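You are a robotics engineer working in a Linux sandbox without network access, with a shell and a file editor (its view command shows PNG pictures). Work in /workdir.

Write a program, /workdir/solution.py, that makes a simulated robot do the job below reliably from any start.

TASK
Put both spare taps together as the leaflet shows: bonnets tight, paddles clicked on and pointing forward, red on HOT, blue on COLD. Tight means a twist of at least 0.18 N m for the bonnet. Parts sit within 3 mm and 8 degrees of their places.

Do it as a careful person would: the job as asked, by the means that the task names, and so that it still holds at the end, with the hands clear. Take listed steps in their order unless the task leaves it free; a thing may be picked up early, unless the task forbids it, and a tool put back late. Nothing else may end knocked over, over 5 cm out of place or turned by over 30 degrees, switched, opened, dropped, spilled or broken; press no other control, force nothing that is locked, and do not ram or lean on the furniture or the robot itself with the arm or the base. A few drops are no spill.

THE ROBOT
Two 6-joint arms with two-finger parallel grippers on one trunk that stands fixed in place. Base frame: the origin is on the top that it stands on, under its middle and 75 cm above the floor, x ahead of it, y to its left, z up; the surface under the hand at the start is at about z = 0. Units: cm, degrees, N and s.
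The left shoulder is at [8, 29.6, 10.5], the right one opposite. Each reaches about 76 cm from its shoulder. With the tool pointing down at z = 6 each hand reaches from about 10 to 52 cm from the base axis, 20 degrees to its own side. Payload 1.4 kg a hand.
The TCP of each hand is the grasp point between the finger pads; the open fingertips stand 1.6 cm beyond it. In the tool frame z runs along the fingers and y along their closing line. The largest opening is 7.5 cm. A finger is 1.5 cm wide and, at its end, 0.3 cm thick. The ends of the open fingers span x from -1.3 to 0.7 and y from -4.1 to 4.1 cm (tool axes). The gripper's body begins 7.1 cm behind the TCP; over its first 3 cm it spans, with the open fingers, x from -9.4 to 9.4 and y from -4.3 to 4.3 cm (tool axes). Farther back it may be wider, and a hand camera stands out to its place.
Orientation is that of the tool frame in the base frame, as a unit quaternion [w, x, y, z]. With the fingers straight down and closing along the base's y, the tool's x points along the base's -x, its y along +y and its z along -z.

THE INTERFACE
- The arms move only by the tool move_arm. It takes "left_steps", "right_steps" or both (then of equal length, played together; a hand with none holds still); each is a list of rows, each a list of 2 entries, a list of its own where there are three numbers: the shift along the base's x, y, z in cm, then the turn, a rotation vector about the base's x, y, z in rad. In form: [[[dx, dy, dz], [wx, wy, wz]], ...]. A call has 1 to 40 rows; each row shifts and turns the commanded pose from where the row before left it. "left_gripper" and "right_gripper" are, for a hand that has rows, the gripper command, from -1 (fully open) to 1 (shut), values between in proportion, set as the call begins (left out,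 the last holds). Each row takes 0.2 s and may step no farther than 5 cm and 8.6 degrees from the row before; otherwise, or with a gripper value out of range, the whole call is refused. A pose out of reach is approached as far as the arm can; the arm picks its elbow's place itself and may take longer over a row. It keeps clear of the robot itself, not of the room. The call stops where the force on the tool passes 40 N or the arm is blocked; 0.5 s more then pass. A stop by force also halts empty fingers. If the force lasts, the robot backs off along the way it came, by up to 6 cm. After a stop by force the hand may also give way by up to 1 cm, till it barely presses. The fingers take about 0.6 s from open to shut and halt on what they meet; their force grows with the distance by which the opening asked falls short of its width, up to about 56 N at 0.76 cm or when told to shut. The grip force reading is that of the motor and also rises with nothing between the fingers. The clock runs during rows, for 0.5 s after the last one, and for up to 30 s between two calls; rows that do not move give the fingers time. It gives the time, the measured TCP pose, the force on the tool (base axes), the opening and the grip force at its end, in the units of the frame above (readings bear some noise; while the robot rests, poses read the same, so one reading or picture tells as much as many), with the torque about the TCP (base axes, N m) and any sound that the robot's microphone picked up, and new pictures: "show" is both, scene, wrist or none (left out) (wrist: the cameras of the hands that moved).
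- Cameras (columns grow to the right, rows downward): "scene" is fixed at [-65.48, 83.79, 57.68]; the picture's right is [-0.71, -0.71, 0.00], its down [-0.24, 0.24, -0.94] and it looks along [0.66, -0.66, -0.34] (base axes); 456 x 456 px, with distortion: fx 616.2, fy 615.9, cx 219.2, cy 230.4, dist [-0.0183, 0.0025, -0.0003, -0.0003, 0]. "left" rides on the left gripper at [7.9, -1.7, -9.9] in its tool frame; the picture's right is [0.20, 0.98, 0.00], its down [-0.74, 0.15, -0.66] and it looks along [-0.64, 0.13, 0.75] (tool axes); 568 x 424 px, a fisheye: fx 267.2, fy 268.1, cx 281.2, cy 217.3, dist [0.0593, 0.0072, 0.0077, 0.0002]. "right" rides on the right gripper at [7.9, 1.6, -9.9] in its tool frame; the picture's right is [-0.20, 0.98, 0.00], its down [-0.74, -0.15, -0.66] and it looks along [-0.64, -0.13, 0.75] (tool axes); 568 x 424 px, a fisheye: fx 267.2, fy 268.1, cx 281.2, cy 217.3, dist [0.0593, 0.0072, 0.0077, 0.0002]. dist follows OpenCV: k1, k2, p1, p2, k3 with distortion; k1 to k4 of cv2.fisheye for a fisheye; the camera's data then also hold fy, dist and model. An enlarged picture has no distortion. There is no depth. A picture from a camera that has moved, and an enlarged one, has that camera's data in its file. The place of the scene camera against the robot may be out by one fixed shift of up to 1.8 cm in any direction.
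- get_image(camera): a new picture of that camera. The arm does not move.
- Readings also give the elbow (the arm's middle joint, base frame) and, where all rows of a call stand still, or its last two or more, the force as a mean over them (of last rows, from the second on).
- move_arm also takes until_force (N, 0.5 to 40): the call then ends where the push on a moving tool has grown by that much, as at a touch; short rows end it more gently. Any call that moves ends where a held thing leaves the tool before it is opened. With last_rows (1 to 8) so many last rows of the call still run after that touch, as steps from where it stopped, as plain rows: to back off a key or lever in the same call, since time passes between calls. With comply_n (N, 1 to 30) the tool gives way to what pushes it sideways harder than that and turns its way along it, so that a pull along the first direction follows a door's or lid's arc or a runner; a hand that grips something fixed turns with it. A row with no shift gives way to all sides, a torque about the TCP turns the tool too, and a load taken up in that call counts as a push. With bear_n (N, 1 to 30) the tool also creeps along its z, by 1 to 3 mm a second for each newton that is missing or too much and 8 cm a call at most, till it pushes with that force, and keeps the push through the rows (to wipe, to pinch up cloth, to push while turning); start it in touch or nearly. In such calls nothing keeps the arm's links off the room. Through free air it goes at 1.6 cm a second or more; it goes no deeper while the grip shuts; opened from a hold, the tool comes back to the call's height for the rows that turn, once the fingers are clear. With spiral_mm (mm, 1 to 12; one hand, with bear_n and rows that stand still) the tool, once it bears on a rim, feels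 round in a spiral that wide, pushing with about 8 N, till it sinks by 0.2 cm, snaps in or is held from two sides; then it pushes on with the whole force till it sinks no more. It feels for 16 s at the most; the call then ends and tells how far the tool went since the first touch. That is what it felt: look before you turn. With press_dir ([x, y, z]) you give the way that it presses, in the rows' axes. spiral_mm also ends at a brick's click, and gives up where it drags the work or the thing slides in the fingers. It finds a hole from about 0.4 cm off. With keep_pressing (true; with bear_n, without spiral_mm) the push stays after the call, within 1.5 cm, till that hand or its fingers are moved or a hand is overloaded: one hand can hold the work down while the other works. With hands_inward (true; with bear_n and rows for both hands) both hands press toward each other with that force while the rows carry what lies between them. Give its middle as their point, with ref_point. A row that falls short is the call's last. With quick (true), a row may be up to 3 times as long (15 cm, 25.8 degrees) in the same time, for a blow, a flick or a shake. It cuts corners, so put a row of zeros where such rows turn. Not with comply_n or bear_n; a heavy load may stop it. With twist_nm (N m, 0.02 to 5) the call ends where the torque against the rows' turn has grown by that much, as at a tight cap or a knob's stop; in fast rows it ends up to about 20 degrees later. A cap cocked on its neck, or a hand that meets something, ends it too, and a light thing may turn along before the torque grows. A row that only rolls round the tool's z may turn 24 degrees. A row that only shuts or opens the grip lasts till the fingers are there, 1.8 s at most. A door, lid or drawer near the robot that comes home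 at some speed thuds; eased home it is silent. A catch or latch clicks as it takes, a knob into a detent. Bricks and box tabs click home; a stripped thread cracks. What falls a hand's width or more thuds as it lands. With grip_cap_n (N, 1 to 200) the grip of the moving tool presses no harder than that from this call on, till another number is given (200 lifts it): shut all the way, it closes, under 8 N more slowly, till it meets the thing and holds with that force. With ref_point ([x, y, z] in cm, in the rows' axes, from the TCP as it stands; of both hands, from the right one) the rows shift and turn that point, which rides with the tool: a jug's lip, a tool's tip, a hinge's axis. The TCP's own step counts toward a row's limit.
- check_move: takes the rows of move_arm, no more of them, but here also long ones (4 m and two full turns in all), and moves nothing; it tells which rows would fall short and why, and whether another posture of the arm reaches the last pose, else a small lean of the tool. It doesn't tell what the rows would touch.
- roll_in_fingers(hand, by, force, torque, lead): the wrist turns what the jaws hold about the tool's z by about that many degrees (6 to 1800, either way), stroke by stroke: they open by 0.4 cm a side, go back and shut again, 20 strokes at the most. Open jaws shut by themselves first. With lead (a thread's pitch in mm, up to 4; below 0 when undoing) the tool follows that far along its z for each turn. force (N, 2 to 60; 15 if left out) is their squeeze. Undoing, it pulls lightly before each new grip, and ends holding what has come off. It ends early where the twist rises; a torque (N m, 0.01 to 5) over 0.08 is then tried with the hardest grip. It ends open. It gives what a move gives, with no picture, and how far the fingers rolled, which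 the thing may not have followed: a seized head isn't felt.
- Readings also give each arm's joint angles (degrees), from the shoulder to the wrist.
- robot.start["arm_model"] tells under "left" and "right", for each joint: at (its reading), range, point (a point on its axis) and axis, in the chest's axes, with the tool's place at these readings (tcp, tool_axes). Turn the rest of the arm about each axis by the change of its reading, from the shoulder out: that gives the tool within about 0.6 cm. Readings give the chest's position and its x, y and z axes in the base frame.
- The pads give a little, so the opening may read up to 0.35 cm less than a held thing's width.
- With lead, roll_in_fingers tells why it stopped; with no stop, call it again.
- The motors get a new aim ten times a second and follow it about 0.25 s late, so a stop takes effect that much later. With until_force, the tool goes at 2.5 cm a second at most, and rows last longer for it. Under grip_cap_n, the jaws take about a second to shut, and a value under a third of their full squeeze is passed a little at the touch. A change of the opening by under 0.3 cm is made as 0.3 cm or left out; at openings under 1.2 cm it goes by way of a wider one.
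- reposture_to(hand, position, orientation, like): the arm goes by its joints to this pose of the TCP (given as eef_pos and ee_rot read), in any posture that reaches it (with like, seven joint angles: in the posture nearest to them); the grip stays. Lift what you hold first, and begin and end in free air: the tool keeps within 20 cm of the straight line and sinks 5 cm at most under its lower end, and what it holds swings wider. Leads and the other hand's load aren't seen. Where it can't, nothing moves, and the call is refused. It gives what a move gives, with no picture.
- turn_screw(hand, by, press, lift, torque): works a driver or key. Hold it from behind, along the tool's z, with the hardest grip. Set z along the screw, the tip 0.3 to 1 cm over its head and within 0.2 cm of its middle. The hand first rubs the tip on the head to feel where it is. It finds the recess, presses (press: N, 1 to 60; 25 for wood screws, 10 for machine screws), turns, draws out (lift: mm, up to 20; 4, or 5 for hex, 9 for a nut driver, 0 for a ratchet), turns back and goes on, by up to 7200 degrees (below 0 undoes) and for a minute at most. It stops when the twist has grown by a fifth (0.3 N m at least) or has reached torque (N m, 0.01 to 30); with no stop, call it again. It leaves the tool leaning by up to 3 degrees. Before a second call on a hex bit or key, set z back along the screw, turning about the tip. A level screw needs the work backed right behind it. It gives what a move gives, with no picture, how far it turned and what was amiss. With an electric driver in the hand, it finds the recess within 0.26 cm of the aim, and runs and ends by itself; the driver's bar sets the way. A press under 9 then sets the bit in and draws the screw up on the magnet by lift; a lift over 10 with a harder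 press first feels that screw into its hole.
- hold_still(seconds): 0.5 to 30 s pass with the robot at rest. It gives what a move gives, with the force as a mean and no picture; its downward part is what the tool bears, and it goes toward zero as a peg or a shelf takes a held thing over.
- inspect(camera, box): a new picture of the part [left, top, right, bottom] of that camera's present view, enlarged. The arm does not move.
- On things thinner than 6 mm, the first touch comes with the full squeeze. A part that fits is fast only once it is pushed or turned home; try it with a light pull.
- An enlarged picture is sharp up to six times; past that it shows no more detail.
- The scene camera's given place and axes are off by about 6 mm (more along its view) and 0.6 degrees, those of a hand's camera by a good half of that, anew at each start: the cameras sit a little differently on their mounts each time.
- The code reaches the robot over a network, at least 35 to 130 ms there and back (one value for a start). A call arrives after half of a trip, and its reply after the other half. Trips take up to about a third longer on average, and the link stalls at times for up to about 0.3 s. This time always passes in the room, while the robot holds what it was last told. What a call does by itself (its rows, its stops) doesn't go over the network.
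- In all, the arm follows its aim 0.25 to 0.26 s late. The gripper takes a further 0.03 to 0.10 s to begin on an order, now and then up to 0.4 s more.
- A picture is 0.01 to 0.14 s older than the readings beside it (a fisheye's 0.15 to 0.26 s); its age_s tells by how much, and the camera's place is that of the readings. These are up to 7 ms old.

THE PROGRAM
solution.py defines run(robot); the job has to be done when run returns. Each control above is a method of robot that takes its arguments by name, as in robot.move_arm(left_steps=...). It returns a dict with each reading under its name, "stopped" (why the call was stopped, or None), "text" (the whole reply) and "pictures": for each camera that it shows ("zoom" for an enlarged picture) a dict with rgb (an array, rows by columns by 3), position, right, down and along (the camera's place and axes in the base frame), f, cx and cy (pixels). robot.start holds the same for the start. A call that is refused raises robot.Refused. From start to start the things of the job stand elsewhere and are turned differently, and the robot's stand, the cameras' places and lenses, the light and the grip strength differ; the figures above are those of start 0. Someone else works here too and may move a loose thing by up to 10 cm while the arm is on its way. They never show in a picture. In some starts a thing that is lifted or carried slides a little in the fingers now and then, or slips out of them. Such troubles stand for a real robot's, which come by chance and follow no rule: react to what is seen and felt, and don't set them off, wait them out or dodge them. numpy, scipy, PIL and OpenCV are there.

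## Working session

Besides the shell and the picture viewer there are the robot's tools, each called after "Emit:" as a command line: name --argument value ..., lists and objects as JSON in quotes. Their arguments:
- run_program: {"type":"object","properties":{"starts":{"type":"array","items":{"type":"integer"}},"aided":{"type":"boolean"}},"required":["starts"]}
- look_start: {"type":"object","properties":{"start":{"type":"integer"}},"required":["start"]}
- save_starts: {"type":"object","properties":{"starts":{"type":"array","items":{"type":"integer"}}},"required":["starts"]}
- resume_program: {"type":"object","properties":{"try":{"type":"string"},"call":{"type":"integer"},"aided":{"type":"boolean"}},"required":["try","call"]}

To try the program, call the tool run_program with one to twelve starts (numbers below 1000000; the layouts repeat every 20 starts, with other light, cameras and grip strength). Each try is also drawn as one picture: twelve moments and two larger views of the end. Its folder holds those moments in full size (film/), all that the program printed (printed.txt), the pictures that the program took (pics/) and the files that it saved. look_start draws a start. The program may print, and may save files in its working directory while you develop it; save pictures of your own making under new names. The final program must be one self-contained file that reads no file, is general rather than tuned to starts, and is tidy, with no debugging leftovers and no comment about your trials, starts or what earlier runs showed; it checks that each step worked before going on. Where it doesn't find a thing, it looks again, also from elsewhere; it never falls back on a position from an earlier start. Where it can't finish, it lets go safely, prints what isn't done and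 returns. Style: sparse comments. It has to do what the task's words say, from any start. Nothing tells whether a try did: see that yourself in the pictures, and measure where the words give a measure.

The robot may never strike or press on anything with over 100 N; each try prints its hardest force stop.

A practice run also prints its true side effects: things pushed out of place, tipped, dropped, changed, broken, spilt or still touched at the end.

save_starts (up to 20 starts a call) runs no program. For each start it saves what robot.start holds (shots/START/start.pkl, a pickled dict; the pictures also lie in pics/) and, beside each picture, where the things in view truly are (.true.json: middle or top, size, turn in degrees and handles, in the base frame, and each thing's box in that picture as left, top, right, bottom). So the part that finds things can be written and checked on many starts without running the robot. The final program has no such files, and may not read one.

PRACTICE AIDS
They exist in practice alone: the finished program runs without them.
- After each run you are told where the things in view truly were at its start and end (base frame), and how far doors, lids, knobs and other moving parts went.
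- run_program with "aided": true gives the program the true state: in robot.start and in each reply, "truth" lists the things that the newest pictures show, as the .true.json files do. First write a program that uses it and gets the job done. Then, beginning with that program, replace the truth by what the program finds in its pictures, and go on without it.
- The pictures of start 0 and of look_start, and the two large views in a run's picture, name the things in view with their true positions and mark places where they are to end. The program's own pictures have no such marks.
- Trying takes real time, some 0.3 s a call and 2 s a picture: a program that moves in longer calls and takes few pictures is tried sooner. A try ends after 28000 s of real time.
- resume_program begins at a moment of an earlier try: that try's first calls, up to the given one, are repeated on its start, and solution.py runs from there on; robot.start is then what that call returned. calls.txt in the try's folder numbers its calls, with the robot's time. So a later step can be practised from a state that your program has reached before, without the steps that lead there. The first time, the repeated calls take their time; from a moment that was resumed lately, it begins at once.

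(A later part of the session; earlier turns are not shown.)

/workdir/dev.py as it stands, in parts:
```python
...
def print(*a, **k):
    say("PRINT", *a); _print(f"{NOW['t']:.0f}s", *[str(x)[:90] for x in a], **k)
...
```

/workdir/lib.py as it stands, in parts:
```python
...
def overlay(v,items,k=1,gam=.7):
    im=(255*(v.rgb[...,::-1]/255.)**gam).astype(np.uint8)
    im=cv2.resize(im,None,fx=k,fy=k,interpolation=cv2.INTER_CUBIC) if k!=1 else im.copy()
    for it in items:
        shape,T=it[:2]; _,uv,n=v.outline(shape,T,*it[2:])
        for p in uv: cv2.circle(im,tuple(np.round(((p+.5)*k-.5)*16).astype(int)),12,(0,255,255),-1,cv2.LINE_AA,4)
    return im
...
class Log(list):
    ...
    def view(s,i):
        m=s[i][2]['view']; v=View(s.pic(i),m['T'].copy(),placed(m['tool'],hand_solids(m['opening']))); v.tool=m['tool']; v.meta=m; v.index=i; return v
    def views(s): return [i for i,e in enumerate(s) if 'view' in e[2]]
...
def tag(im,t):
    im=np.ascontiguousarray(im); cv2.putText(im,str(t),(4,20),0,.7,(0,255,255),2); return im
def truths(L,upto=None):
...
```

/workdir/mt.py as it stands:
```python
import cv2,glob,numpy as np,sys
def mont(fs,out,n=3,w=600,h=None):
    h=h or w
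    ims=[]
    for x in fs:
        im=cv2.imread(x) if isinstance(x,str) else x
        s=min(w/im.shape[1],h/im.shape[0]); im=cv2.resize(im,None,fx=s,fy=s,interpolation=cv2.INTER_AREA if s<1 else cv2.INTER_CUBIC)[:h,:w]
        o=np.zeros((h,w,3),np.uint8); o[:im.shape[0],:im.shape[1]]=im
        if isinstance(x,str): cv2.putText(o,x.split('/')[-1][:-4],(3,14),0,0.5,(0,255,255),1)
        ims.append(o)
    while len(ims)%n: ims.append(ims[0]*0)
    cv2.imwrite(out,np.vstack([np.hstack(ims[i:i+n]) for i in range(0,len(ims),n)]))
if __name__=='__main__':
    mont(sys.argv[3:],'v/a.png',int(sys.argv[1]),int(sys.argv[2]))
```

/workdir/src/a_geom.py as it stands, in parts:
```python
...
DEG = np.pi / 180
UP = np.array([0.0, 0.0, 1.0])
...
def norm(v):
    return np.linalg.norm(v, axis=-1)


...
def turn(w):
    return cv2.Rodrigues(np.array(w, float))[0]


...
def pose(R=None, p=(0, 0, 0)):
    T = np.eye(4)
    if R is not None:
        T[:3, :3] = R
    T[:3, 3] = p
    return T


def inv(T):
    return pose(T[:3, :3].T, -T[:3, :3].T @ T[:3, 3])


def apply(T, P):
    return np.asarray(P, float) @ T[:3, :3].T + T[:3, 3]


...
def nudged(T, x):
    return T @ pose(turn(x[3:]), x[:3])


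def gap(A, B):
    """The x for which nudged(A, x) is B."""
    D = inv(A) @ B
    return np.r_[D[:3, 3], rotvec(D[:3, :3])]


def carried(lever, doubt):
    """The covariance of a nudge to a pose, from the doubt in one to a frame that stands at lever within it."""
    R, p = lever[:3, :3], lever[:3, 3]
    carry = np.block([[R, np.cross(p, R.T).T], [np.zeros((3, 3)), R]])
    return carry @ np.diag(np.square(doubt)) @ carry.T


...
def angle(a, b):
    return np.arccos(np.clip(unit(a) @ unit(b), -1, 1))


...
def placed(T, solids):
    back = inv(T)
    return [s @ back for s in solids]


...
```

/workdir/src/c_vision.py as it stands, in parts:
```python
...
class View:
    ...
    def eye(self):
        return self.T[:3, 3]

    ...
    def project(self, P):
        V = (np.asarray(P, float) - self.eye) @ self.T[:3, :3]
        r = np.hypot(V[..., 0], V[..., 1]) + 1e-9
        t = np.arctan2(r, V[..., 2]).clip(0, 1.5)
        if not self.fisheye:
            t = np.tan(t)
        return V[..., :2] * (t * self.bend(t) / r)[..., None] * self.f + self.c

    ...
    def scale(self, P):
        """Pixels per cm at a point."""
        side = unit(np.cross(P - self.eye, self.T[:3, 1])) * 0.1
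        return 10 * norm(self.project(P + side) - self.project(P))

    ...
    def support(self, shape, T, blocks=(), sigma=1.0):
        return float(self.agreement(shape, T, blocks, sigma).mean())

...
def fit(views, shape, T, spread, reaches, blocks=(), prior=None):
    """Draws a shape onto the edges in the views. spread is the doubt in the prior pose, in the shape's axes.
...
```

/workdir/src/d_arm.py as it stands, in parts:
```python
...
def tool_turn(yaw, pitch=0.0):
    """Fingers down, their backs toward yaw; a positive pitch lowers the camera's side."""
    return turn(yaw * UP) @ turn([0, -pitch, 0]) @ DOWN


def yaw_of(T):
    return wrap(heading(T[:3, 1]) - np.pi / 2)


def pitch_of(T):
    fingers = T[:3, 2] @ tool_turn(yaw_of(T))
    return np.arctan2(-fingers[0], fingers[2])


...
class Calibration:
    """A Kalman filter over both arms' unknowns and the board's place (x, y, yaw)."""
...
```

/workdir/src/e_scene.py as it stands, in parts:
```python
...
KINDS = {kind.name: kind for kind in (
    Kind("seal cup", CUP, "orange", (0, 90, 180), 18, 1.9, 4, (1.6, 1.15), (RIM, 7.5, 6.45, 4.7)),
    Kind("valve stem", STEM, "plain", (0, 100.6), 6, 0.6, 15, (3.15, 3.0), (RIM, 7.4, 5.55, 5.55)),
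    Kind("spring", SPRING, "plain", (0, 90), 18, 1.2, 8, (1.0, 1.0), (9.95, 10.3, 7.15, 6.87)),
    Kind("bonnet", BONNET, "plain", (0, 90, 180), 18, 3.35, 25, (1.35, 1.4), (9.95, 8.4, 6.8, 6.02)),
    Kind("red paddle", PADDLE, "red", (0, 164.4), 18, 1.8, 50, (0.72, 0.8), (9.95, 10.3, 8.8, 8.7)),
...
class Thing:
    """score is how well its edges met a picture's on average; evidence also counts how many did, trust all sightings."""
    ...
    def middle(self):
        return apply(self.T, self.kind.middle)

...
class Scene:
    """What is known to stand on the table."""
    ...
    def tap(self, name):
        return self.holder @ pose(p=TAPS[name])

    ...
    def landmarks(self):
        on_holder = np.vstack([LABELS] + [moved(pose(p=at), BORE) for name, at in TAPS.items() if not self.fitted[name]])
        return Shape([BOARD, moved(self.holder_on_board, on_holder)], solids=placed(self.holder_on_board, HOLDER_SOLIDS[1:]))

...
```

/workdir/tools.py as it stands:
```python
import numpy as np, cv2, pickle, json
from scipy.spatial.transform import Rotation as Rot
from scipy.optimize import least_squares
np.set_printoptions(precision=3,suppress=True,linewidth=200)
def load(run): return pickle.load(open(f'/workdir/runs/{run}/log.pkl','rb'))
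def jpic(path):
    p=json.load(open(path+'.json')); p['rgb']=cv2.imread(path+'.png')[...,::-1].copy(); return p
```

View /workdir/v/a.png

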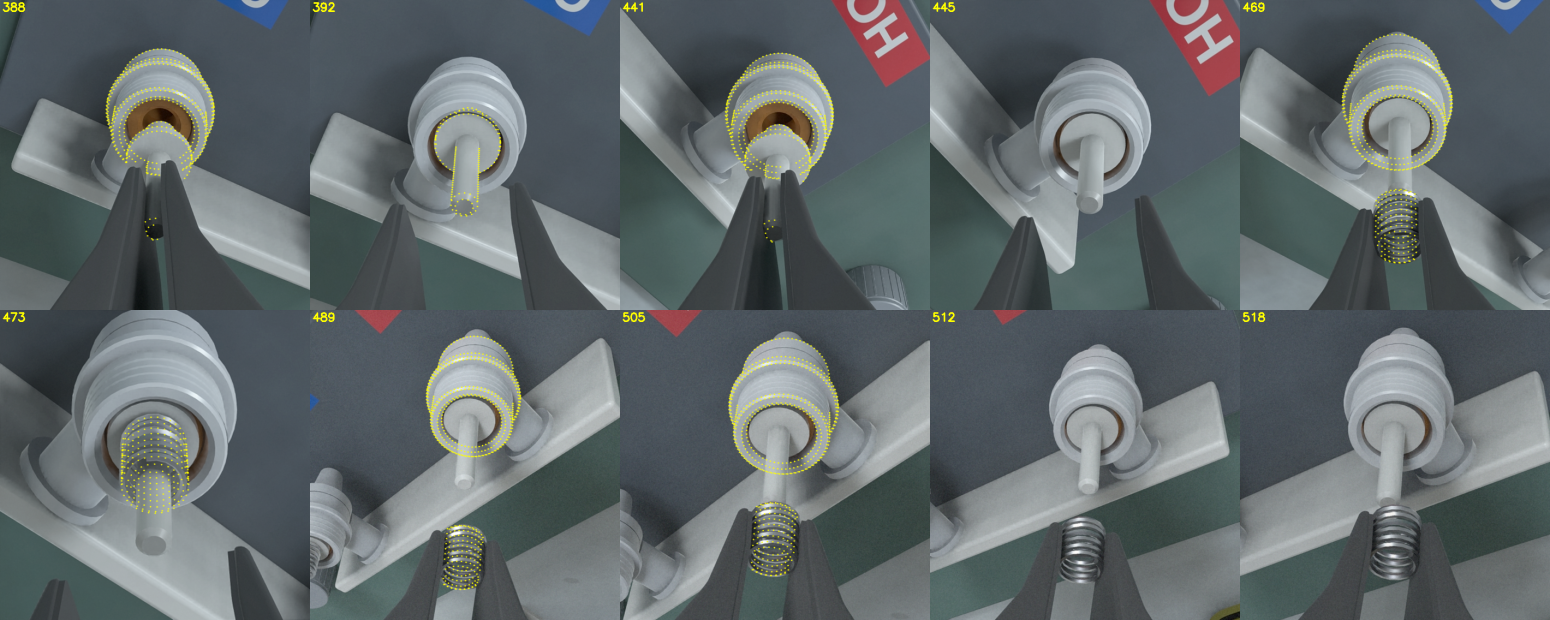

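```bash
cd /workdir; cat > t21.py <<'EOF'
from lib import *
import sys
np.set_printoptions(precision=1,suppress=True,linewidth=200)
L=Log(sys.argv[1])
if len(sys.argv)>2: print(L[int(sys.argv[2])][2]['truth']); sys.exit()
for i in L.views():
    m=L[i][2]['view']; d=dict(m['drawn'])
    if 'tap' in d and m['held']:
        k=m['held'][0]; t=L[i][2].get('truth') or []
        if isinstance(t,dict): t=sum((v['things'] if isinstance(v,dict) else v for v in t.values()),[])
        T=d.get(k,m['tool']@m['held'][1]); mid=apply(T,KINDS[k].middle); tap=d['tap']
        c=min((x for x in t if x['name']==k),key=lambda x:norm(np.array(x['centre'])-mid),default=None)
        if c is None or mid[2]-KINDS[k].middle[2]>KINDS[k].aim+.5: continue
        hy=[x for x in truths(L)['tap holder']][0]['centre']
        ax=np.array([hy[0]-.215,hy[1]+5*np.sign(tap[1,3]-hy[1]),0])
        true=np.array(c['centre'])-ax; est=mid-tap[:3,3]
        R=tool_turn(yaw_of(m['tool']))
        print(i,k,m['arm'],'est',est*10,'true',true*10,'est-true in tool',(est-true)@R*10,'tilt',c.get('tilt'),'est',round(angle(T[:3,2],UP)/DEG,1),[(x['name'],np.array(x['centre'])-ax,x.get('tilt')) for x in t if x is not c and norm((np.array(x['centre'])-ax)[:2])<1 and x['name']=='valve stem'])
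EOF
python3 t21.py 017_start103 505 | cut -c1-900; python3 t21.py 017_start103; python3 t21.py 017_start117
```

```text
[{'name': 'seal cup', 'centre': [28.3, -13.0, 5.7], 'size': [1.9, 1.9, 2.0], 'yaw': 0.0, 'tilt': 0, 'foot_top_z': [4.7, 6.7]}, {'name': 'valve stem', 'centre': [28.2, -3.0, 7.7], 'size': [1.7, 1.7, 4.4], 'yaw': -114.0, 'tilt': 0, 'foot_top_z': [5.5, 9.9]}, {'name': 'spring', 'centre': [28.0, -2.7, 11.4], 'size': [1.2, 1.2, 1.4], 'yaw': -93.0, 'tilt': 4, 'foot_top_z': [10.7, 12.2]}, {'name': 'seal cup', 'centre': [28.3, -3.0, 5.7], 'size': [1.9, 1.9, 2.0], 'yaw': 96.0, 'tilt': 0, 'foot_top_z': [4.7, 6.7]}, {'name': 'valve stem', 'centre': [28.3, -13.1, 7.7], 'size': [1.7, 1.7, 4.4], 'yaw': 112.0, 'tilt': 0, 'foot_top_z': [5.5, 9.9]}, {'name': 'spring', 'centre': [28.2, -13.1, 7.7], 'size': [1.2, 1.2, 1.4], 'yaw': 54.0, 'tilt': 0, 'foot_top_z': [7.0, 8.4]}, {'name': 'bonnet', 'centre': [31.7, 9.0, 1.8], 'size': [3.3, 3.3, 2.6], 'yaw': -48.0, 'tilt': 0, 'foot_top_z': [0.5, 3.1]}, {'name': '
86 seal cup right est [ 0.3 -0.8 85.6] true [-0.9 -2.  87. ] est-true in tool [-1.6  0.2  1.4] tilt 1 est 0.4 []
88 seal cup right est [ 0.5 -0.5 85.8] true [-0.9 -2.  87. ] est-true in tool [-2.   0.4  1.2] tilt 1 est 0.4 []
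90 seal cup right est [ 0.2 -0.3 85.7] true [-0.9 -1.  87. ] est-true in tool [-1.2 -0.1  1.3] tilt 1 est 0.4 []
344 seal cup right est [ 0.8 -0.5 86.4] true [ 0.2 -2.  87. ] est-true in tool [-1.7  0.   0.6] tilt 1 est 0.4 []
347 seal cup right est [ 1.  -1.5 85.4] true [ 0.2 -3.  87. ] est-true in tool [-1.7 -0.2  1.6] tilt 1 est 0.3 []
349 seal cup right est [-0.2 -0.  85.7] true [-0.9 -1.  87. ] est-true in tool [-1.2 -0.2  1.3] tilt 1 est 0.2 []
376 valve stem right est [-0.9 -0.8 96.7] true [-0.9 -1.  96. ] est-true in tool [-0.1  0.2 -0.7] tilt 1 est 0.2 []
381 valve stem right est [ 0.5  0.6 97. ] true [ 0.2  1.  96. ] est-true in tool [-0.  -0.5 -1. ] tilt 1 est 0.1 []
383 valve stem right est [-0.4 -0.7 95.9] true [-0.9 -1.  95. ] est-true in tool [-0.6 -0.  -0.9] tilt 1 est 0.3 []
388 valve stem right est [-0.5  0.2 95. ] true [-0.9  0.  94. ] est-true in tool [-0.4 -0.1 -1. ] tilt 1 est 0.1 []
436 valve stem right est [ 0.1  0.6 97.6] true [ 0.2  0.  98. ] est-true in tool [-0.5  0.3  0.4] tilt 1 est 0.2 []
441 valve stem right est [-0.3 -0.3 95.3] true [-0.9 -1.  95. ] est-true in tool [-0.8 -0.2 -0.3] tilt 1 est 0.2 []
465 spring right est [  0.4   0.9 110.3] true [ -0.9   0.  112. ] est-true in tool [-1.4 -0.4  1.7] tilt 5 est 1.0 [('valve stem', array([-0.1,  0. ,  7.7]), 0)]
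469 spring right est [ -0.2  -0.  109.8] true [ -0.9  -1.  111. ] est-true in tool [-1.2  0.1  1.2] tilt 6 est 0.2 [('valve stem', array([-0.1,  0. ,  7.7]), 0)]
495 spring left est [  0.9  -0.9 112.6] true [ -1.8   2.  116. ] est-true in tool [-3.9  0.6  3.4] tilt 0 est 2.1 [('valve stem', array([-0.1,  0. ,  7.7]), 0)]
497 spring left est [ -0.1   0.2 110.7] true [ -2.9   3.  114. ] est-true in tool [-3.9  0.7  3.3] tilt 2 est 2.1 [('valve stem', array([-0.1,  0. ,  7.7]), 0)]
502 spring left est [ -1.1  -0.4 108.5] true [ -3.9   3.  112. ] est-true in tool [-4.4  0.4  3.5] tilt 5 est 0.6 [('valve stem', array([-0.1,  0. ,  7.7]), 0)]
505 spring left est [ -0.8   0.1 110.9] true [ -2.9   3.  114. ] est-true in tool [-3.5  0.1  3.1] tilt 4 est 0.7 [('valve stem', array([-0.1,  0. ,  7.7]), 0)]
518 spring left est [  1.1   1.1 110.5] true [ -1.8   3.  115. ] est-true in tool [-3.5  0.5  4.5] tilt 4 est 1.2 [('valve stem', array([-0.1,  0. ,  7.7]), 0)]
521 spring left est [  1.4   0.4 110.5] true [ -1.8   3.  115. ] est-true in tool [-4.1  0.2  4.5] tilt 5 est 0.5 [('valve stem', array([-0.1,  0. ,  7.7]), 0)]
523 spring left est [ -0.1   0.2 110.4] true [ -3.9   2.  115. ] est-true in tool [-4.1  1.1  4.6] tilt 5 est 0.4 [('valve stem', array([-0.1,  0. ,  7.7]), 0)]
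536 spring left est [  0.9  -2.8 111.5] true [ -1.8   0.  116. ] est-true in tool [-3.9  0.7  4.5] tilt 6 est 0.7 [('valve stem', array([-0.1,  0. ,  7.7]), 0)]
539 spring left est [ -0.2  -0.1 109.6] true [ -2.9   3.  114. ] est-true in tool [-4.   0.5  4.4] tilt 7 est 0.1 [('valve stem', array([-0.1,  0. ,  7.7]), 0)]
71 seal cup right est [-0.2 -0.9 85.1] true [-1.8 -3.  87. ] est-true in tool [-2.6  0.7  1.9] tilt 1 est 0.4 []
75 seal cup right est [ 0.2 -0.1 85.5] true [-1.8 -2.  88. ] est-true in tool [-2.8  0.2  2.5] tilt 1 est 0.2 []
113 seal cup right est [ 1.1 -1.3 86. ] true [ 1.1 -2.  87. ] est-true in tool [-0.6  0.4  1. ] tilt 1 est 0.3 []
118 seal cup right est [ 0.7  1.3 85.2] true [ 0.2  0.  86. ] est-true in tool [-1.5  0.   0.8] tilt 1 est 0.2 []
121 seal cup right est [-0.6 -0.3 86. ] true [-0.9 -2.  87. ] est-true in tool [-1.7  0.5  1. ] tilt 1 est 0.3 []
155 valve stem right est [ 2.3 -0.2 96.5] true [ 1.1 -1.  96. ] est-true in tool [-1.4 -0.  -0.5] tilt 2 est 0.3 []
160 valve stem right est [-0.2 -0.1 96.3] true [-0.9 -1.  96. ] est-true in tool [-1.1  0.3 -0.3] tilt 3 est 0.3 []
170 valve stem right est [ 0.3  0.2 95.1] true [ 0.2  0.  95. ] est-true in tool [-0.3  0.  -0.1] tilt 2 est 1.9 []
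174 valve stem right est [ 0.1 -0.  95.9] true [-0.9  0.  96. ] est-true in tool [-0.7 -0.6  0.1] tilt 1 est 0.8 []
184 valve stem right est [ 0.7 -0.6 95.8] true [-0.9 -1.  95. ] est-true in tool [-1.5 -0.6 -0.8] tilt 1 est 0.1 []
189 valve stem right est [-0.2 -0.5 96.2] true [-0.9 -1.  96. ] est-true in tool [-0.8  0.  -0.2] tilt 0 est 0.3 []
275 valve stem left est [-1.4  0.4 95.3] true [-1.8  0.  94. ] est-true in tool [ 0.5  0.4 -1.3] tilt 2 est 0.6 []
280 valve stem left est [-0.8 -0.4 96.6] true [-0.9 -1.  95. ] est-true in tool [ 0.6 -0.1 -1.6] tilt 1 est 0.2 []
285 valve stem left est [-0.7 -0.2 95.2] true [-0.9  0.  94. ] est-true in tool [-0.2  0.2 -1.2] tilt 1 est 0.6 []
290 valve stem left est [ 1.2 -1.  97.4] true [ 1.1 -1.  96. ] est-true in tool [-0.   0.  -1.4] tilt 1 est 0.2 []
307 valve stem left est [-0.1 -0.6 96.4] true [ 0.2 -1.  95. ] est-true in tool [ 0.1 -0.5 -1.4] tilt 1 est 0.5 []
311 valve stem left est [ 0.3  1.1 95. ] true [ 0.2  0.  94. ] est-true in tool [ 0.8 -0.8 -1. ] tilt 2 est 0.1 []
314 valve stem left est [ 0.5 -1.2 97.5] true [ 0.2 -1.  96. ] est-true in tool [ 0.2  0.3 -1.5] tilt 2 est 0.4 []
319 valve stem left est [-0.6 -1.  95.8] true [-0.9 -1.  94. ] est-true in tool [ 0.2  0.1 -1.8] tilt 2 est 0.2 []
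351 spring right est [  0.3   0.4 110. ] true [ -0.9   0.  114. ] est-true in tool [-1.2 -0.4  4. ] tilt 0 est 0.2 [('valve stem', array([-0.1,  0. ,  7.7]), 0)]
377 spring left est [ -0.6  -0.8 109.8] true [ -1.8   0.  111. ] est-true in tool [-1.4  0.6  1.2] tilt 5 est 0.5 [('valve stem', array([0. , 0. , 7.7]), 0)]
382 spring left est [  0.2   0.2 110.2] true [ -0.9   1.  111. ] est-true in tool [-1.2  0.4  0.8] tilt 5 est 0.4 [('valve stem', array([0. , 0. , 7.7]), 0)]
422 bonnet right est [ 0.7  0.  97.8] true [ 0.2  0.  98. ] est-true in tool [-0.4 -0.3  0.2] tilt 0 est 0.1 [('valve stem', array([ 0. , -0.1,  7.7]), 0)]
426 bonnet right est [ 0.1 -0.2 96.9] true [ 0.2  0.  97. ] est-true in tool [ 0.1 -0.2  0.1] tilt 0 est 0.1 [('valve stem', array([ 0. , -0.1,  7.7]), 0)]
```

```bash
cd /workdir; cat > crop.py <<'EOF'
from lib import *
import sys
# crop.py RUN NCOL WIDTH R idx... : crop round first drawn non-tap item, radius R cm
L=Log(sys.argv[1]); ims=[]; R=float(sys.argv[4])
for a in sys.argv[5:]:
    i=int(a.rstrip('r')); v=L.view(i); d=[(n,T) for n,T in v.meta['drawn'] if n!='tap'] or [(v.meta['held'][0],v.tool@v.meta['held'][1])]
    n,T=d[0]; c=apply(T,KINDS[n].middle); u=v.project(c); h=int(R*v.scale(c)); k=max(1,round(int(sys.argv[3])/(2*h)+.4))
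    im=overlay(v,[] if a.endswith('r') else [(KINDS[n].shape,T)],k,.6); im=np.pad(im,((h*k,h*k),(h*k,h*k),(0,0)))
    x,y=(u*k).astype(int); ims.append(tag(cv2.resize(im[y:y+2*h*k,x:x+2*h*k],(int(sys.argv[3]),)*2,interpolation=cv2.INTER_AREA),i))
mont(ims,'v/a.png',int(sys.argv[2]),int(sys.argv[3]))
EOF
rm -f v/a.png; python3 crop.py 017_start103 4 390 1.1 479 482 485 505 451r 482r 485r 469r; grep "^\[47[4-9]\|^\[48[0-5]" runs/017_start103/trace.txt | cut -c1-200
```

```text
[477 c477 672s]   board 477 left True 0.80 264 moved mm/deg [ 0.49 -0.19 -0.1 ] [-0.02  0.03 -0.01]
[478 c478 672s]   sight 478 spring 0.69
[479 c479 672s]   relocate 479 spring [24.01 12.98  1.17] lean 0 yaw 0 sc 0.64 [ 0.05  0.18 -0.  ]
[479 c479 672s]  choose left cost 4.2 G [23.84 13.02  2.6 ] yaw -13 pitch 15  spring [24.01 12.98  1.17] lean 0 yaw 0 sc 0.69
[482 c482 678s]   relocate 482 spring [24.26 13.08  1.18] lean 0 yaw 0 sc 0.60 [2.47 1.   0.05]
[483 c483 680s]   lower left 0.03 z 2.64 F [0.3, -0.5, 0.7]
[484 c484 683s]   close 1.15 10.80 F [-0.4, 1.2, 0.1]
[485 c485 683s]   held 485 True 0.62 open 1.15 mid [-0.04  0.02  1.44] moved [-2.56  0.19 -0.08] [ 0.01 -0.18 -0.14]
```

View /workdir/v/a.png

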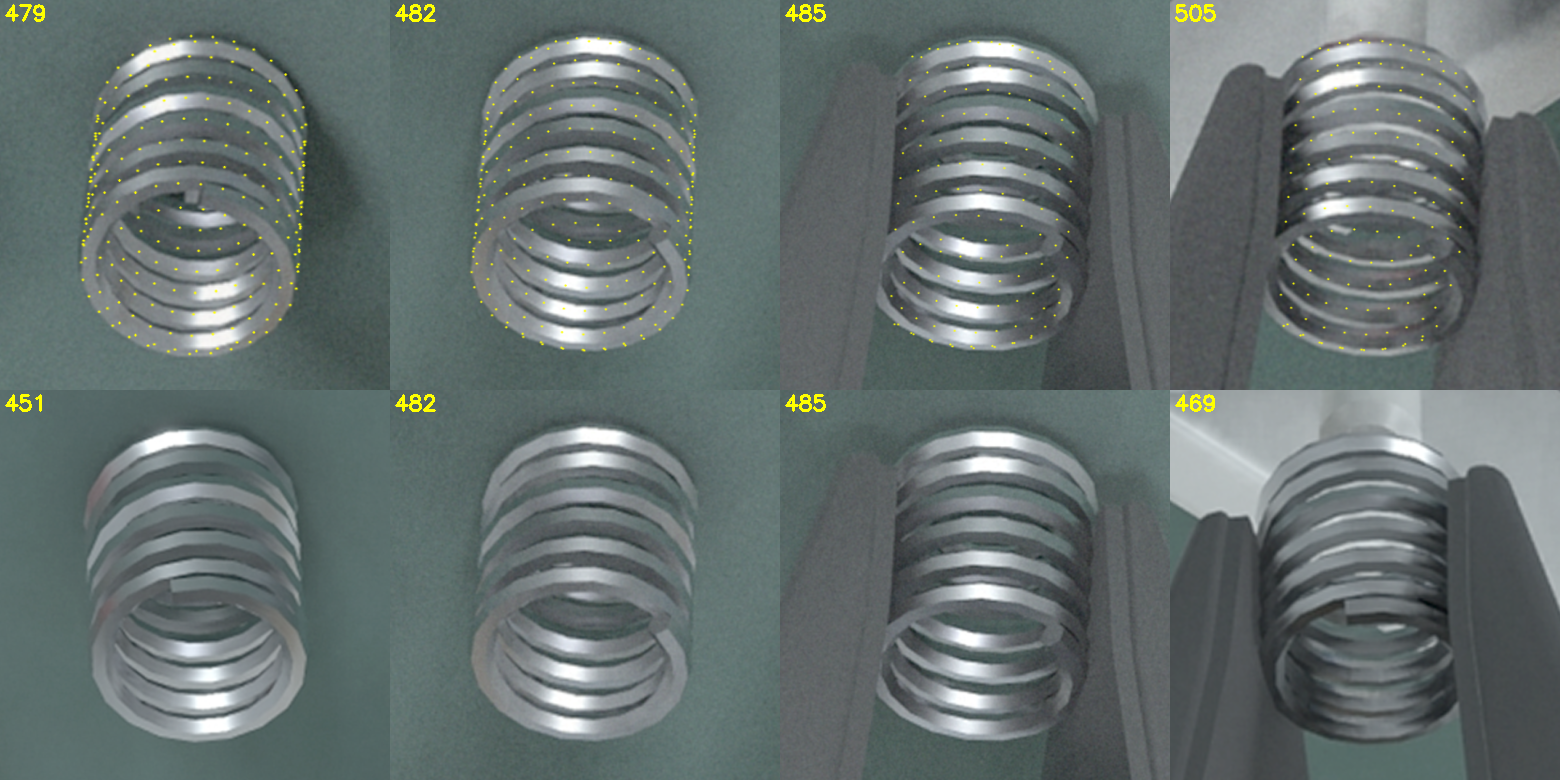

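```bash
cd /workdir; cat > t22.py <<'EOF'
from lib import *
import sys
np.set_printoptions(precision=1,suppress=True,linewidth=200)
L=Log(sys.argv[1]); hy=truths(L)['tap holder'][0]['centre']
for i in L.views():
    m=L[i][2]['view']
    if not m['drawn'] or not m['state']: continue
    p=m['state']['place']; B=pose(p=(hy[0],hy[1],0))@inv(pose(turn(p[2]*UP),(p[0],p[1],0)))
    if L[i][1]['box'][2]-L[i][1]['box'][0]>150: continue
    for k,T in m['drawn']:
        if k!=sys.argv[2]: continue
        t=L[i][2].get('truth') or []
        mid=apply(B@T,KINDS[k].middle)
        c=min((x for x in t if x['name']==k),key=lambda x:norm(np.array(x['centre'])-mid),default=None)
        if c is None: continue
        R=tool_turn(yaw_of(m['tool']))
        print(i,m['arm'],'held' if m['held'] else '    ','tool z %.1f yaw %.0f pitch %.0f'%(m['tool'][2,3],yaw_of(m['tool'])/DEG,pitch_of(m['tool'])/DEG),'true',c['centre'],c['tilt'],'est-true',(mid-c['centre'])@R*10)
EOF
python3 t22.py 017_start103 spring | head -24; python3 t22.py 017_start117 spring;  python3 t22.py 017_start117 "valve stem" | head -50
```

```text
449 right      tool z 7.4 yaw -23 pitch 15 true [31.0, -27.5, 1.2] 0 est-true [-1.8  1.7  0.8]
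451 right      tool z 4.5 yaw -23 pitch 15 true [31.0, -27.5, 1.2] 0 est-true [-0.9  2.1  1.1]
455 right held tool z 2.4 yaw -23 pitch 15 true [31.0, -27.5, 1.2] 0 est-true [-1.6  2.3  1.3]
459 right held tool z 13.9 yaw 52 pitch 14 true [28.3, -13.2, 12.6] 2 est-true [-1.9  0.4  0.5]
465 right held tool z 12.5 yaw 53 pitch 10 true [28.2, -13.0, 11.2] 5 est-true [-2.4  0.2  1. ]
469 right held tool z 12.4 yaw 53 pitch 9 true [28.2, -13.1, 11.1] 6 est-true [-2.1  0.7  0.2]
473 right      tool z 12.5 yaw 53 pitch 9 true [28.2, -13.1, 7.7] 0 est-true [-2.2  0.4  0.8]
479 left      tool z 7.1 yaw -57 pitch 15 true [23.8, 13.1, 1.2] 0 est-true [-4.8 -0.8  0.3]
482 left      tool z 4.7 yaw -13 pitch 15 true [23.8, 13.1, 1.2] 0 est-true [-5.  -2.4  0.2]
485 left held tool z 2.5 yaw -13 pitch 15 true [23.9, 13.2, 1.3] 0 est-true [-7.1 -3.2  1.8]
489 left held tool z 14.0 yaw -55 pitch 15 true [28.1, -2.8, 12.9] 1 est-true [-3.1  0.5  2.7]
495 left held tool z 12.8 yaw -56 pitch 15 true [28.1, -2.8, 11.6] 0 est-true [-3.4  0.3  2.7]
497 left held tool z 12.6 yaw -55 pitch 12 true [28.0, -2.7, 11.4] 2 est-true [-3.7  0.3  2.9]
502 left held tool z 12.4 yaw -56 pitch 10 true [27.9, -2.7, 11.2] 5 est-true [-3.8  0.7  2.4]
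505 left held tool z 12.7 yaw -56 pitch 11 true [28.0, -2.7, 11.4] 4 est-true [-3.2  0.8  2. ]
512 left held tool z 14.0 yaw -41 pitch 11 true [27.8, -2.9, 12.8] 4 est-true [-3.3  1.9  3.5]
518 left held tool z 12.7 yaw -41 pitch 11 true [28.1, -2.7, 11.5] 4 est-true [-3.3  0.9  3.5]
521 left held tool z 12.7 yaw -41 pitch 10 true [28.1, -2.7, 11.5] 5 est-true [-3.3 -0.5  3.8]
523 left held tool z 12.7 yaw -41 pitch 9 true [27.9, -2.8, 11.5] 5 est-true [-3.5  0.4  4. ]
530 left held tool z 14.0 yaw -55 pitch 8 true [28.0, -2.6, 12.8] 6 est-true [-4.2 -0.   3.7]
536 left held tool z 12.8 yaw -56 pitch 8 true [28.1, -3.0, 11.6] 6 est-true [-3.8  1.4  4.1]
539 left held tool z 12.6 yaw -56 pitch 8 true [28.0, -2.7, 11.4] 7 est-true [-3.8  1.4  3.8]
334 right      tool z 7.1 yaw 23 pitch -0 true [23.5, -22.3, 1.2] 0 est-true [-1.   1.2  0.3]
337 right      tool z 4.6 yaw 24 pitch 0 true [23.5, -22.3, 1.2] 0 est-true [0.1 2.1 0.4]
340 right held tool z 2.5 yaw 24 pitch 0 true [23.5, -22.2, 1.2] 0 est-true [-1.9  1.1  1.4]
345 right held tool z 14.2 yaw 37 pitch 0 true [28.1, -13.0, 13.0] 0 est-true [-1.3  0.9  3.8]
351 right held tool z 12.6 yaw 38 pitch -0 true [28.2, -13.0, 11.4] 0 est-true [-1.4 -0.1  3.7]
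355 right      tool z 12.7 yaw 38 pitch -0 true [28.2, -13.1, 7.7] 0 est-true [-1.5  0.6  0.3]
362 left      tool z 7.2 yaw -25 pitch 15 true [32.3, 17.8, 1.2] 0 est-true [-1.  -2.   0.5]
364 left      tool z 4.6 yaw -25 pitch 15 true [32.3, 17.8, 1.2] 0 est-true [-0.  -1.9  0.8]
368 left held tool z 2.5 yaw -25 pitch 15 true [32.3, 17.8, 1.2] 0 est-true [-2.3 -1.2  0. ]
372 left held tool z 14.1 yaw -56 pitch 16 true [28.1, -2.9, 12.7] 1 est-true [-2.1  0.8 -0. ]
377 left held tool z 12.5 yaw -56 pitch 10 true [28.1, -3.0, 11.1] 5 est-true [-1.6  2.1  0.2]
382 left held tool z 12.5 yaw -56 pitch 9 true [28.2, -2.9, 11.1] 5 est-true [-1.4  1.5  0.4]
387 left      tool z 12.6 yaw -56 pitch 10 true [28.2, -2.9, 7.7] 0 est-true [-1.5  1.3 -0.8]
138 right      tool z 9.3 yaw 40 pitch -0 true [21.0, -17.5, 2.7] 0 est-true [-0.9 -0.1 -2.3]
141 right      tool z 7.1 yaw 39 pitch 0 true [21.0, -17.5, 2.7] 0 est-true [-0.3  1.5 -1.9]
144 right held tool z 4.9 yaw 40 pitch -0 true [21.0, -17.5, 2.7] 0 est-true [-0.4  1.4 -1.4]
149 right held tool z 13.5 yaw 38 pitch -0 true [28.1, -12.9, 11.3] 0 est-true [-1.2 -0.6 -0.7]
155 right held tool z 11.8 yaw 38 pitch -1 true [28.4, -13.1, 9.6] 2 est-true [-1.1  0.4 -0.9]
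160 right held tool z 11.7 yaw 37 pitch -1 true [28.2, -13.1, 9.6] 3 est-true [-1.4  1.2 -0.6]
167 right held tool z 13.4 yaw 37 pitch -1 true [28.1, -13.1, 11.3] 2 est-true [-1.3  0.2 -0.8]
170 right held tool z 11.6 yaw 38 pitch -1 true [28.3, -13.0, 9.5] 2 est-true [-0.5  0.  -0.7]
174 right held tool z 11.7 yaw 38 pitch -3 true [28.2, -13.0, 9.6] 1 est-true [-0.8 -0.5 -0.3]
181 right held tool z 13.4 yaw 38 pitch -4 true [28.2, -13.1, 11.3] 1 est-true [-0.3 -0.  -0.5]
184 right held tool z 11.7 yaw 37 pitch -4 true [28.2, -13.1, 9.5] 1 est-true [-1.3  0.3 -1.3]
189 right held tool z 11.7 yaw 37 pitch -3 true [28.2, -13.1, 9.6] 0 est-true [-0.8  1.3 -0.9]
193 right      tool z 12.1 yaw 37 pitch -4 true [28.2, -13.0, 7.7] 0 est-true [-0.6  0.3 -3.5]
207 left      tool z 8.9 yaw -7 pitch -0 true [17.7, 21.5, 2.2] 0 est-true [ 0.5 -1.7 -0.5]
216 left      tool z 6.4 yaw -8 pitch 0 true [17.7, 21.5, 2.2] 0 est-true [ 0.5 -1.7 -0.5]
232 left      tool z 8.8 yaw -6 pitch 14 true [17.7, 21.5, 2.2] 0 est-true [-2.3 -1.1  0.1]
241 left      tool z 6.4 yaw -6 pitch 15 true [17.7, 21.5, 2.2] 0 est-true [-2.3 -1.1  0.1]
253 left      tool z 9.0 yaw -7 pitch -0 true [17.7, 21.5, 2.2] 0 est-true [-1.3 -0.6 -0.5]
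261 left      tool z 6.5 yaw 8 pitch -0 true [17.7, 21.5, 2.2] 0 est-true [-0.9 -1.6 -0.8]
264 left held tool z 4.3 yaw 8 pitch 0 true [17.7, 21.6, 2.2] 0 est-true [-0.3 -2.1 -0.5]
269 left held tool z 12.9 yaw -101 pitch 1 true [28.6, -3.1, 10.7] 1 est-true [ 0.2 -0.6 -2. ]
275 left held tool z 11.7 yaw -101 pitch -2 true [28.1, -3.0, 9.4] 2 est-true [ 0.4  0.5 -3.2]
280 left held tool z 11.8 yaw -101 pitch -1 true [28.2, -3.1, 9.5] 1 est-true [ 0.8  0.5 -3.3]
285 left held tool z 11.7 yaw -101 pitch -2 true [28.2, -3.0, 9.4] 1 est-true [ 0.8  1.4 -2.8]
290 left held tool z 11.9 yaw -101 pitch -1 true [28.4, -3.1, 9.6] 1 est-true [ 1.3  1.1 -3.1]
301 left held tool z 13.1 yaw -146 pitch -1 true [28.1, -2.9, 10.9] 1 est-true [ 0.9  0.6 -2.8]
307 left held tool z 11.7 yaw -146 pitch -1 true [28.3, -3.1, 9.5] 1 est-true [ 1.1  0.3 -2.1]
311 left held tool z 11.6 yaw -146 pitch -2 true [28.3, -3.0, 9.4] 2 est-true [ 0.9  0.8 -2.4]
314 left held tool z 11.8 yaw -146 pitch -2 true [28.3, -3.1, 9.6] 2 est-true [ 0.6  1.  -1.9]
319 left held tool z 11.7 yaw -146 pitch -2 true [28.2, -3.1, 9.4] 2 est-true [ 0.6  1.1 -2.8]
327 left      tool z 12.3 yaw -146 pitch -2 true [28.3, -3.0, 7.7] 0 est-true [0.4 0.9 0.2]
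```

```bash
cd /workdir; cat >> lib.py <<'EOF'
class _Cal:
    def __init__(s,p): s.place=p
    board=Calibration.board
def scene_of(st):
    sc=Scene(_Cal(st['place'])); sc.holder_on_board=st['hob']; sc.fitted={n:[KINDS[k] for k in l] for n,l in st['fitted'].items()}
    for p in st['things']:
        t=Thing(KINDS[p[0]],p[1],p[2],p[3]); t.trust,t.misses=p[4:]; sc.things.append(t)
    return sc
EOF
cat > t23.py <<'EOF'
from lib import *
import sys
np.set_printoptions(precision=1,suppress=True,linewidth=200)
L=Log(sys.argv[1])
for i in L.views():
    m=L[i][2]['view']
    if 'ok' not in m or not m['state'] or i<int(sys.argv[2]): continue
    if m['tool'][2,3]>13.9 and not m['held']: continue
    v=L.view(i); sc=scene_of(m['state']); lm=sc.landmarks(); blocks=placed(m['tool']@m['held'][1],KINDS[m['held'][0]].shape.solids) if m['held'] else []
    T,info=fit([v],lm,sc.board,carried(inv(sc.board)@m['tool'],[.5,.5,.5,.03,.03,.03]),(5,3,2,2),blocks)
    tool=sc.board@inv(T)@m['tool']; e=gap(m['tool'],tool)
    A=inv(m['tool'])@T; J=np.array([gap(T,m['tool']@nudged(np.eye(4),d*1e-4)@A) for d in np.eye(6)]).T/1e-4
    sd=np.sqrt(np.diag(np.linalg.inv(J.T@info@J+1e-3*np.eye(6))))
    print(i,m['arm'][0],'z %.0f yaw %.0f pitch %.0f'%(m['tool'][2,3],yaw_of(m['tool'])/DEG,pitch_of(m['tool'])/DEG),'sup %.2f -> %.2f'%(m['support'],v.support(lm,T,blocks)),m['n'],'resid',e[:3]*10,e[3:]/DEG,'sd',sd[:3]*10,sd[3:]/DEG)
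EOF
python3 t23.py 017_start103 50; python3 t23.py 017_start117 50
```

```text
51 r z 8 yaw 63 pitch -0 sup 0.85 -> 0.88 156 resid [-0.5 -0.3  1.6] [0.6 0.3 0.1] sd [0.4 0.2 0.3] [0.1 0.3 0.1]
62 r z 8 yaw 60 pitch 0 sup 0.74 -> 0.94 186 resid [-0.3 -1.1  0.2] [ 0.4 -0.1 -0. ] sd [0.2 0.1 0.2] [0.1 0.1 0.1]
69 r z 8 yaw 66 pitch -0 sup 0.80 -> 0.94 173 resid [-0.3 -0.9  1. ] [ 0.6 -0.1  0.1] sd [0.2 0.1 0.3] [0.1 0.1 0.1]
79 r z 12 yaw 38 pitch -1 sup 0.92 -> 0.93 235 resid [ 0.1  0.3 -0.1] [ 0.  -0.2 -0.2] sd [0.2 0.2 0.2] [0.1 0.1 0. ]
97 r z 8 yaw 73 pitch -0 sup 0.81 -> 0.91 127 resid [-0.7 -0.4  1.5] [0.7 0.3 0.4] sd [0.6 0.3 0.9] [0.3 0.2 0.2]
327 r z 9 yaw 118 pitch -0 sup 0.90 -> 0.92 154 resid [-0.  -0.1 -0.5] [ 0.2  0.4 -0.2] sd [0.3 0.2 0.2] [0.1 0.1 0.1]
337 r z 12 yaw 66 pitch 0 sup 0.95 -> 0.97 158 resid [ 0.4  1.1 -0.8] [ 0.4 -0.3 -0.2] sd [0.2 0.2 0.2] [0.1 0.1 0.1]
357 r z 9 yaw 29 pitch -0 sup 0.92 -> 0.95 271 resid [-0.1 -0.2  0.2] [ 0.   0.1 -0.3] sd [0.1 0.2 0.2] [0.1 0.1 0. ]
369 r z 13 yaw 38 pitch -1 sup 0.91 -> 0.95 243 resid [ 0.3 -0.6 -0.4] [ 0.1 -0.3  0.1] sd [0.2 0.2 0.2] [0.1 0.1 0. ]
396 l z 9 yaw -9 pitch 46 sup 0.85 -> 0.89 29 resid [-0.1 -0.9 -0.1] [ 0.4 -0.2  0.3] sd [234.5 218.1 308.7] [147.6 218.5   1.8]
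409 l z 9 yaw -59 pitch 45 sup 0.66 -> 0.79 224 resid [1.6 1.4 2.1] [-0.3 -0.1  0.6] sd [0.2 0.2 0.5] [0.1 0.1 0.1]
419 r z 9 yaw 67 pitch 0 sup 0.87 -> 0.95 187 resid [-0.5 -0.7  1.4] [0.7 0.1 0.4] sd [0.3 0.1 0.3] [0.1 0.1 0.1]
429 r z 14 yaw 65 pitch -0 sup 0.93 -> 0.96 156 resid [ 0.7  0.2 -0.5] [ 0.4 -0.2 -0.1] sd [0.3 0.3 0.3] [0.1 0.1 0.1]
447 r z 7 yaw -23 pitch 15 sup 0.91 -> 0.98 55 resid [-1.1 -0.6 -1.2] [-0.1  0.4  0. ] sd [236.2 302.4 228.6] [108.2  46.7  53.9]
458 r z 14 yaw 52 pitch 14 sup 0.88 -> 0.95 233 resid [ 1.  -0.6  0. ] [ 0.2  0.2 -0.2] sd [0.2 0.2 0.2] [0.1 0.1 0.1]
477 l z 7 yaw -57 pitch 15 sup 0.80 -> 0.86 264 resid [ 0.5 -1.1  0.3] [-0.4  0.  -0.1] sd [0.3 0.2 0.3] [0.1 0.1 0. ]
488 l z 14 yaw -55 pitch 15 sup 0.79 -> 0.89 233 resid [-0.3  0.4 -0.4] [-0.2 -0.2  0.2] sd [0.2 0.2 0.2] [0.1 0.1 0.1]
511 l z 14 yaw -41 pitch 11 sup 0.88 -> 0.90 236 resid [ 0.1 -0.7  0.1] [ 0.1 -0.1  0.2] sd [0.2 0.2 0.2] [0.1 0.1 0. ]
529 l z 14 yaw -55 pitch 8 sup 0.69 -> 0.89 240 resid [-0.1  1.5  0.3] [-0.2 -0.1 -0.1] sd [0.2 0.3 0.2] [0.1 0.1 0.1]
54 r z 8 yaw 33 pitch -1 sup 0.82 -> 0.88 226 resid [-0.3 -0.7  0.4] [ 0.4 -0.1  0.1] sd [0.2 0.2 0.2] [0.1 0.1 0.1]
64 r z 12 yaw 37 pitch -0 sup 0.87 -> 0.88 249 resid [ 0.1  0.1 -0.1] [ 0.1 -0.3 -0.1] sd [0.2 0.2 0.2] [0.1 0.1 0. ]
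81 r z 8 yaw 72 pitch -0 sup 0.79 -> 0.84 142 resid [-0.4 -0.1  0.6] [0.4 0.1 0.1] sd [0.4 0.2 0.4] [0.1 0.1 0.1]
92 r z 8 yaw 90 pitch -0 sup 0.93 -> 0.94 145 resid [-0.3  1.3  1.2] [ 0.6  0.4 -0.2] sd [0.3 0.1 0.3] [0.1 0.2 0.1]
99 r z 8 yaw 68 pitch 0 sup 0.88 -> 0.92 189 resid [-0.1  1.2  1.9] [ 0.5  0.3 -0.2] sd [0.3 0.1 0.3] [0.1 0.1 0.1]
109 r z 12 yaw 65 pitch -0 sup 0.90 -> 0.91 169 resid [ 0.5  0.9 -0.7] [ 0.4 -0.3 -0.1] sd [0.2 0.2 0.2] [0.1 0.1 0.1]
136 r z 9 yaw 40 pitch -0 sup 0.86 -> 0.88 253 resid [-0.3  0.   0.3] [ 0.   0.3 -0.2] sd [0.2 0.2 0.2] [0.1 0.1 0. ]
148 r z 13 yaw 38 pitch -0 sup 0.86 -> 0.90 259 resid [ 0.3  1.2 -0.5] [ 0.  -0.2 -0.2] sd [0.2 0.2 0.2] [0.1 0.1 0. ]
166 r z 13 yaw 37 pitch -1 sup 0.90 -> 0.90 258 resid [ 0.1  0.  -0.7] [ 0.1 -0.2 -0. ] sd [0.2 0.2 0.2] [0.1 0.1 0. ]
180 r z 13 yaw 38 pitch -4 sup 0.90 -> 0.91 257 resid [ 0.  -0.2 -0.2] [-0.1 -0.2  0. ] sd [0.2 0.2 0.2] [0.1 0.1 0. ]
205 l z 9 yaw -7 pitch -0 sup 0.68 -> 0.83 130 resid [0.2 1.4 0.6] [ 0.5  0.1 -0.4] sd [0.5 0.7 1.5] [0.3 0.1 0.1]
230 l z 9 yaw -6 pitch 14 sup 0.80 -> 0.85 133 resid [-1.1  0.  -2.9] [-0.3  0.4  0.2] sd [0.3 0.6 1.1] [0.3 0.1 0.1]
251 l z 9 yaw -7 pitch -0 sup 0.79 -> 0.82 148 resid [-0.4 -0.3 -3. ] [-0.4  0.1  0. ] sd [0.4 0.6 0.9] [0.2 0.1 0.1]
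268 l z 13 yaw -101 pitch 1 sup 0.79 -> 0.93 216 resid [0.6 1.2 1. ] [-0.1 -0.1 -0.2] sd [0.3 0.3 0.2] [0.1 0.1 0.1]
300 l z 13 yaw -146 pitch -1 sup 0.87 -> 0.89 191 resid [-0.2  0.3  1.2] [0.1 0.1 0.1] sd [0.4 0.3 0.3] [0.1 0.2 0.1]
332 r z 7 yaw 23 pitch -0 sup 0.84 -> 0.91 256 resid [-0.2 -1.5 -0.7] [-0.3 -0.   0.1] sd [0.1 0.2 0.1] [0.1 0.1 0. ]
344 r z 14 yaw 37 pitch 0 sup 0.87 -> 0.91 261 resid [ 0.  -0.8 -0.3] [ 0.  -0.1  0.1] sd [0.2 0.2 0.2] [0.1 0.1 0. ]
360 l z 7 yaw -25 pitch 15 sup 0.87 -> 0.95 113 resid [ 0.1  1.7 -1. ] [ 0.2 -0.2 -0. ] sd [0.4 0.4 0.5] [0.2 0.1 0.1]
371 l z 14 yaw -56 pitch 16 sup 0.94 -> 0.94 231 resid [ 0.4  0.5 -0.4] [-0.1 -0.1  0. ] sd [0.2 0.3 0.3] [0.1 0.1 0.1]
391 r z 8 yaw -56 pitch 0 sup 0.84 -> 0.94 79 resid [-1.4 -0.4 -1.8] [-0.2  0.3 -0. ] sd [0.2 0.3 0.2] [0.1 0.1 0.1]
405 r z 8 yaw -33 pitch -0 sup 0.89 -> 0.93 258 resid [-0.3 -0.8 -0.8] [-0.2 -0.4 -0.1] sd [0.2 0.2 0.1] [0.1 0.1 0. ]
416 r z 14 yaw 37 pitch -0 sup 0.91 -> 0.92 249 resid [ 0.5  0.4 -0.5] [ 0.1 -0.1 -0.1] sd [0.2 0.2 0.2] [0.1 0.1 0. ]
432 r z 12 yaw 136 pitch -0 sup 0.82 -> 0.87 208 resid [ 0.6 -1.3  0.9] [-0.2 -0.1  0.2] sd [0.4 0.3 0.2] [0.1 0.1 0.1]
```

```bash
cd /workdir; cat > t24.py <<'EOF'
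from lib import *
import sys
np.set_printoptions(precision=2,suppress=True,linewidth=200)
L=Log(sys.argv[1])
for i in range(int(sys.argv[2]),int(sys.argv[3])):
    n,k,r=L[i]
    if 'time_s' not in r: continue
    h=sys.argv[4]; p=list(r['pictures'].values())
    print(i,n,r['time_s'],r[h+'_eef_pos'],p and p[0].get('age_s'),p and np.array(p[0]['position']), k.get(h+'_steps',[[0]])[-1][0], k.get('box',''))
print(p[0].keys())
EOF
python3 t24.py 017_start103 475 490 left
```

```text
475 move_arm 668.0 [26.62, 33.71, 14.88] [] [] 0 
476 move_arm 672.3 [23.79, 13.92, 7.12] [] [] [-0.030551882822138055, 0.027782233726583172, -0.9203450527206467] 
480 move_arm 676.6 [23.84, 12.93, 7.05] [] [] [-4.618527782440651e-14, 3.552713678800501e-15, -1.7763568394002505e-14] 
481 move_arm 677.6 [23.52, 13.37, 4.64] [] [] [-0.03558970639223347, 0.03415917092048559, -1.2129299929268846] 
483 move_arm 679.5 [23.84, 13.38, 2.6] [] [] [-0.04272033530814667, 0.04018978456685929, -1.3123877388996696] 
484 move_arm 682.7 [23.87, 13.39, 2.46] [] [] [0, 0, 0] 
486 move_arm 684.4 [24.13, 13.19, 7.13] [] [] [0.031540628082154853, -0.029727090817068813, 1.1377201005605926] 
487 move_arm 687.4 [28.36, -2.37, 14.2] [] [] [-2.4868995751603507e-14, 4.085620730620576e-14, -3.552713678800501e-15] Traceback (most recent call last):
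  File "/workdir/t24.py", line 10, in <module>
    print(p[0].keys())
          ~^^^
IndexError: list index out of range
```

```bash
cd /workdir; cat > t24.py <<'EOF'
from lib import *
L=Log('017_start103')
for i in (477,478,479,482,485):
    r=L[i][2]; p=list(r['pictures'].values())[0]
    print(i,[k for k in r],{k:v for k,v in p.items() if k!='png'},r['text'][:300],L[i][1])
EOF
python3 t24.py; python3 calls.py 017_start103 476 476
```

```text
477 ['stopped', 'text', 'taken', 'truth', 'pictures', 'view'] {'position': array([17.21, 21.67, 14.89]), 'right': array([ 0.736,  0.676, -0.043]), 'down': array([ 0.419, -0.405,  0.813]), 'along': array([ 0.532, -0.616, -0.581]), 'f': 267.2, 'cx': 281.2, 'cy': 217.3, 'fy': 268.1, 'dist': array([0.059, 0.007, 0.008, 0.   ]), 'model': 'fisheye', 'age_s': 0.173} taken {'camera': 'left'}
478 ['stopped', 'text', '2.77 times; it has an f, cx and cy of its own', 'truth', 'pictures', 'view'] {'position': array([17.21, 21.67, 14.89]), 'right': array([ 0.736,  0.676, -0.043]), 'down': array([ 0.419, -0.404,  0.813]), 'along': array([ 0.532, -0.616, -0.581]), 'f': 740.6, 'cx': 284.5, 'cy': 552.6, 'age_s': 0.186} 2.77 times; it has an f, cx and cy of its own {'camera': 'left', 'box': [193, 46, 369, 222]}
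479 ['stopped', 'text', '5.89 times; it has an f, cx and cy of its own', 'truth', 'pictures', 'view'] {'position': array([17.21, 21.67, 14.89]), 'right': array([ 0.736,  0.676, -0.043]), 'down': array([ 0.419, -0.404,  0.813]), 'along': array([ 0.532, -0.616, -0.581]), 'f': 1574.5, 'cx': 317.4, 'cy': 776.0, 'age_s': 0.186} 5.89 times; it has an f, cx and cy of its own {'camera': 'left', 'box': [232, 94, 320, 182]}
482 ['stopped', 'text', '6.12 times; it has an f, cx and cy of its own', 'truth', 'pictures', 'view'] {'position': array([13.36, 14.23, 12.36]), 'right': array([ 0.058,  0.998, -0.033]), 'down': array([ 0.576, -0.006,  0.817]), 'along': array([ 0.815, -0.066, -0.575]), 'f': 1636.3, 'cx': 318.0, 'cy': 642.9, 'age_s': 0.171} 6.12 times; it has an f, cx and cy of its own {'camera': 'left', 'box': [232, 117, 320, 205]}
485 ['stopped', 'text', '6.27 times; it has an f, cx and cy of its own', 'truth', 'pictures', 'view'] {'position': array([13.72, 14.25, 10.17]), 'right': array([ 0.058,  0.998, -0.033]), 'down': array([ 0.574, -0.006,  0.819]), 'along': array([ 0.817, -0.066, -0.573]), 'f': 1675.8, 'cx': 311.2, 'cy': 479.8, 'age_s': 0.175} 6.27 times; it has an f, cx and cy of its own {'camera': 'left', 'box': [233, 143, 321, 231]}
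476 l t 672.3 n 18 d [ -2.71 -19.87  -7.78] w [ -5.92 -13.01 -67.51] {'gripper': 0.33} -> [23.79, 13.92, 7.12] F [-0.4, 0.0, -0.3] M [-0.03, -0.02, 0.01] o 2.52 0.1  
```

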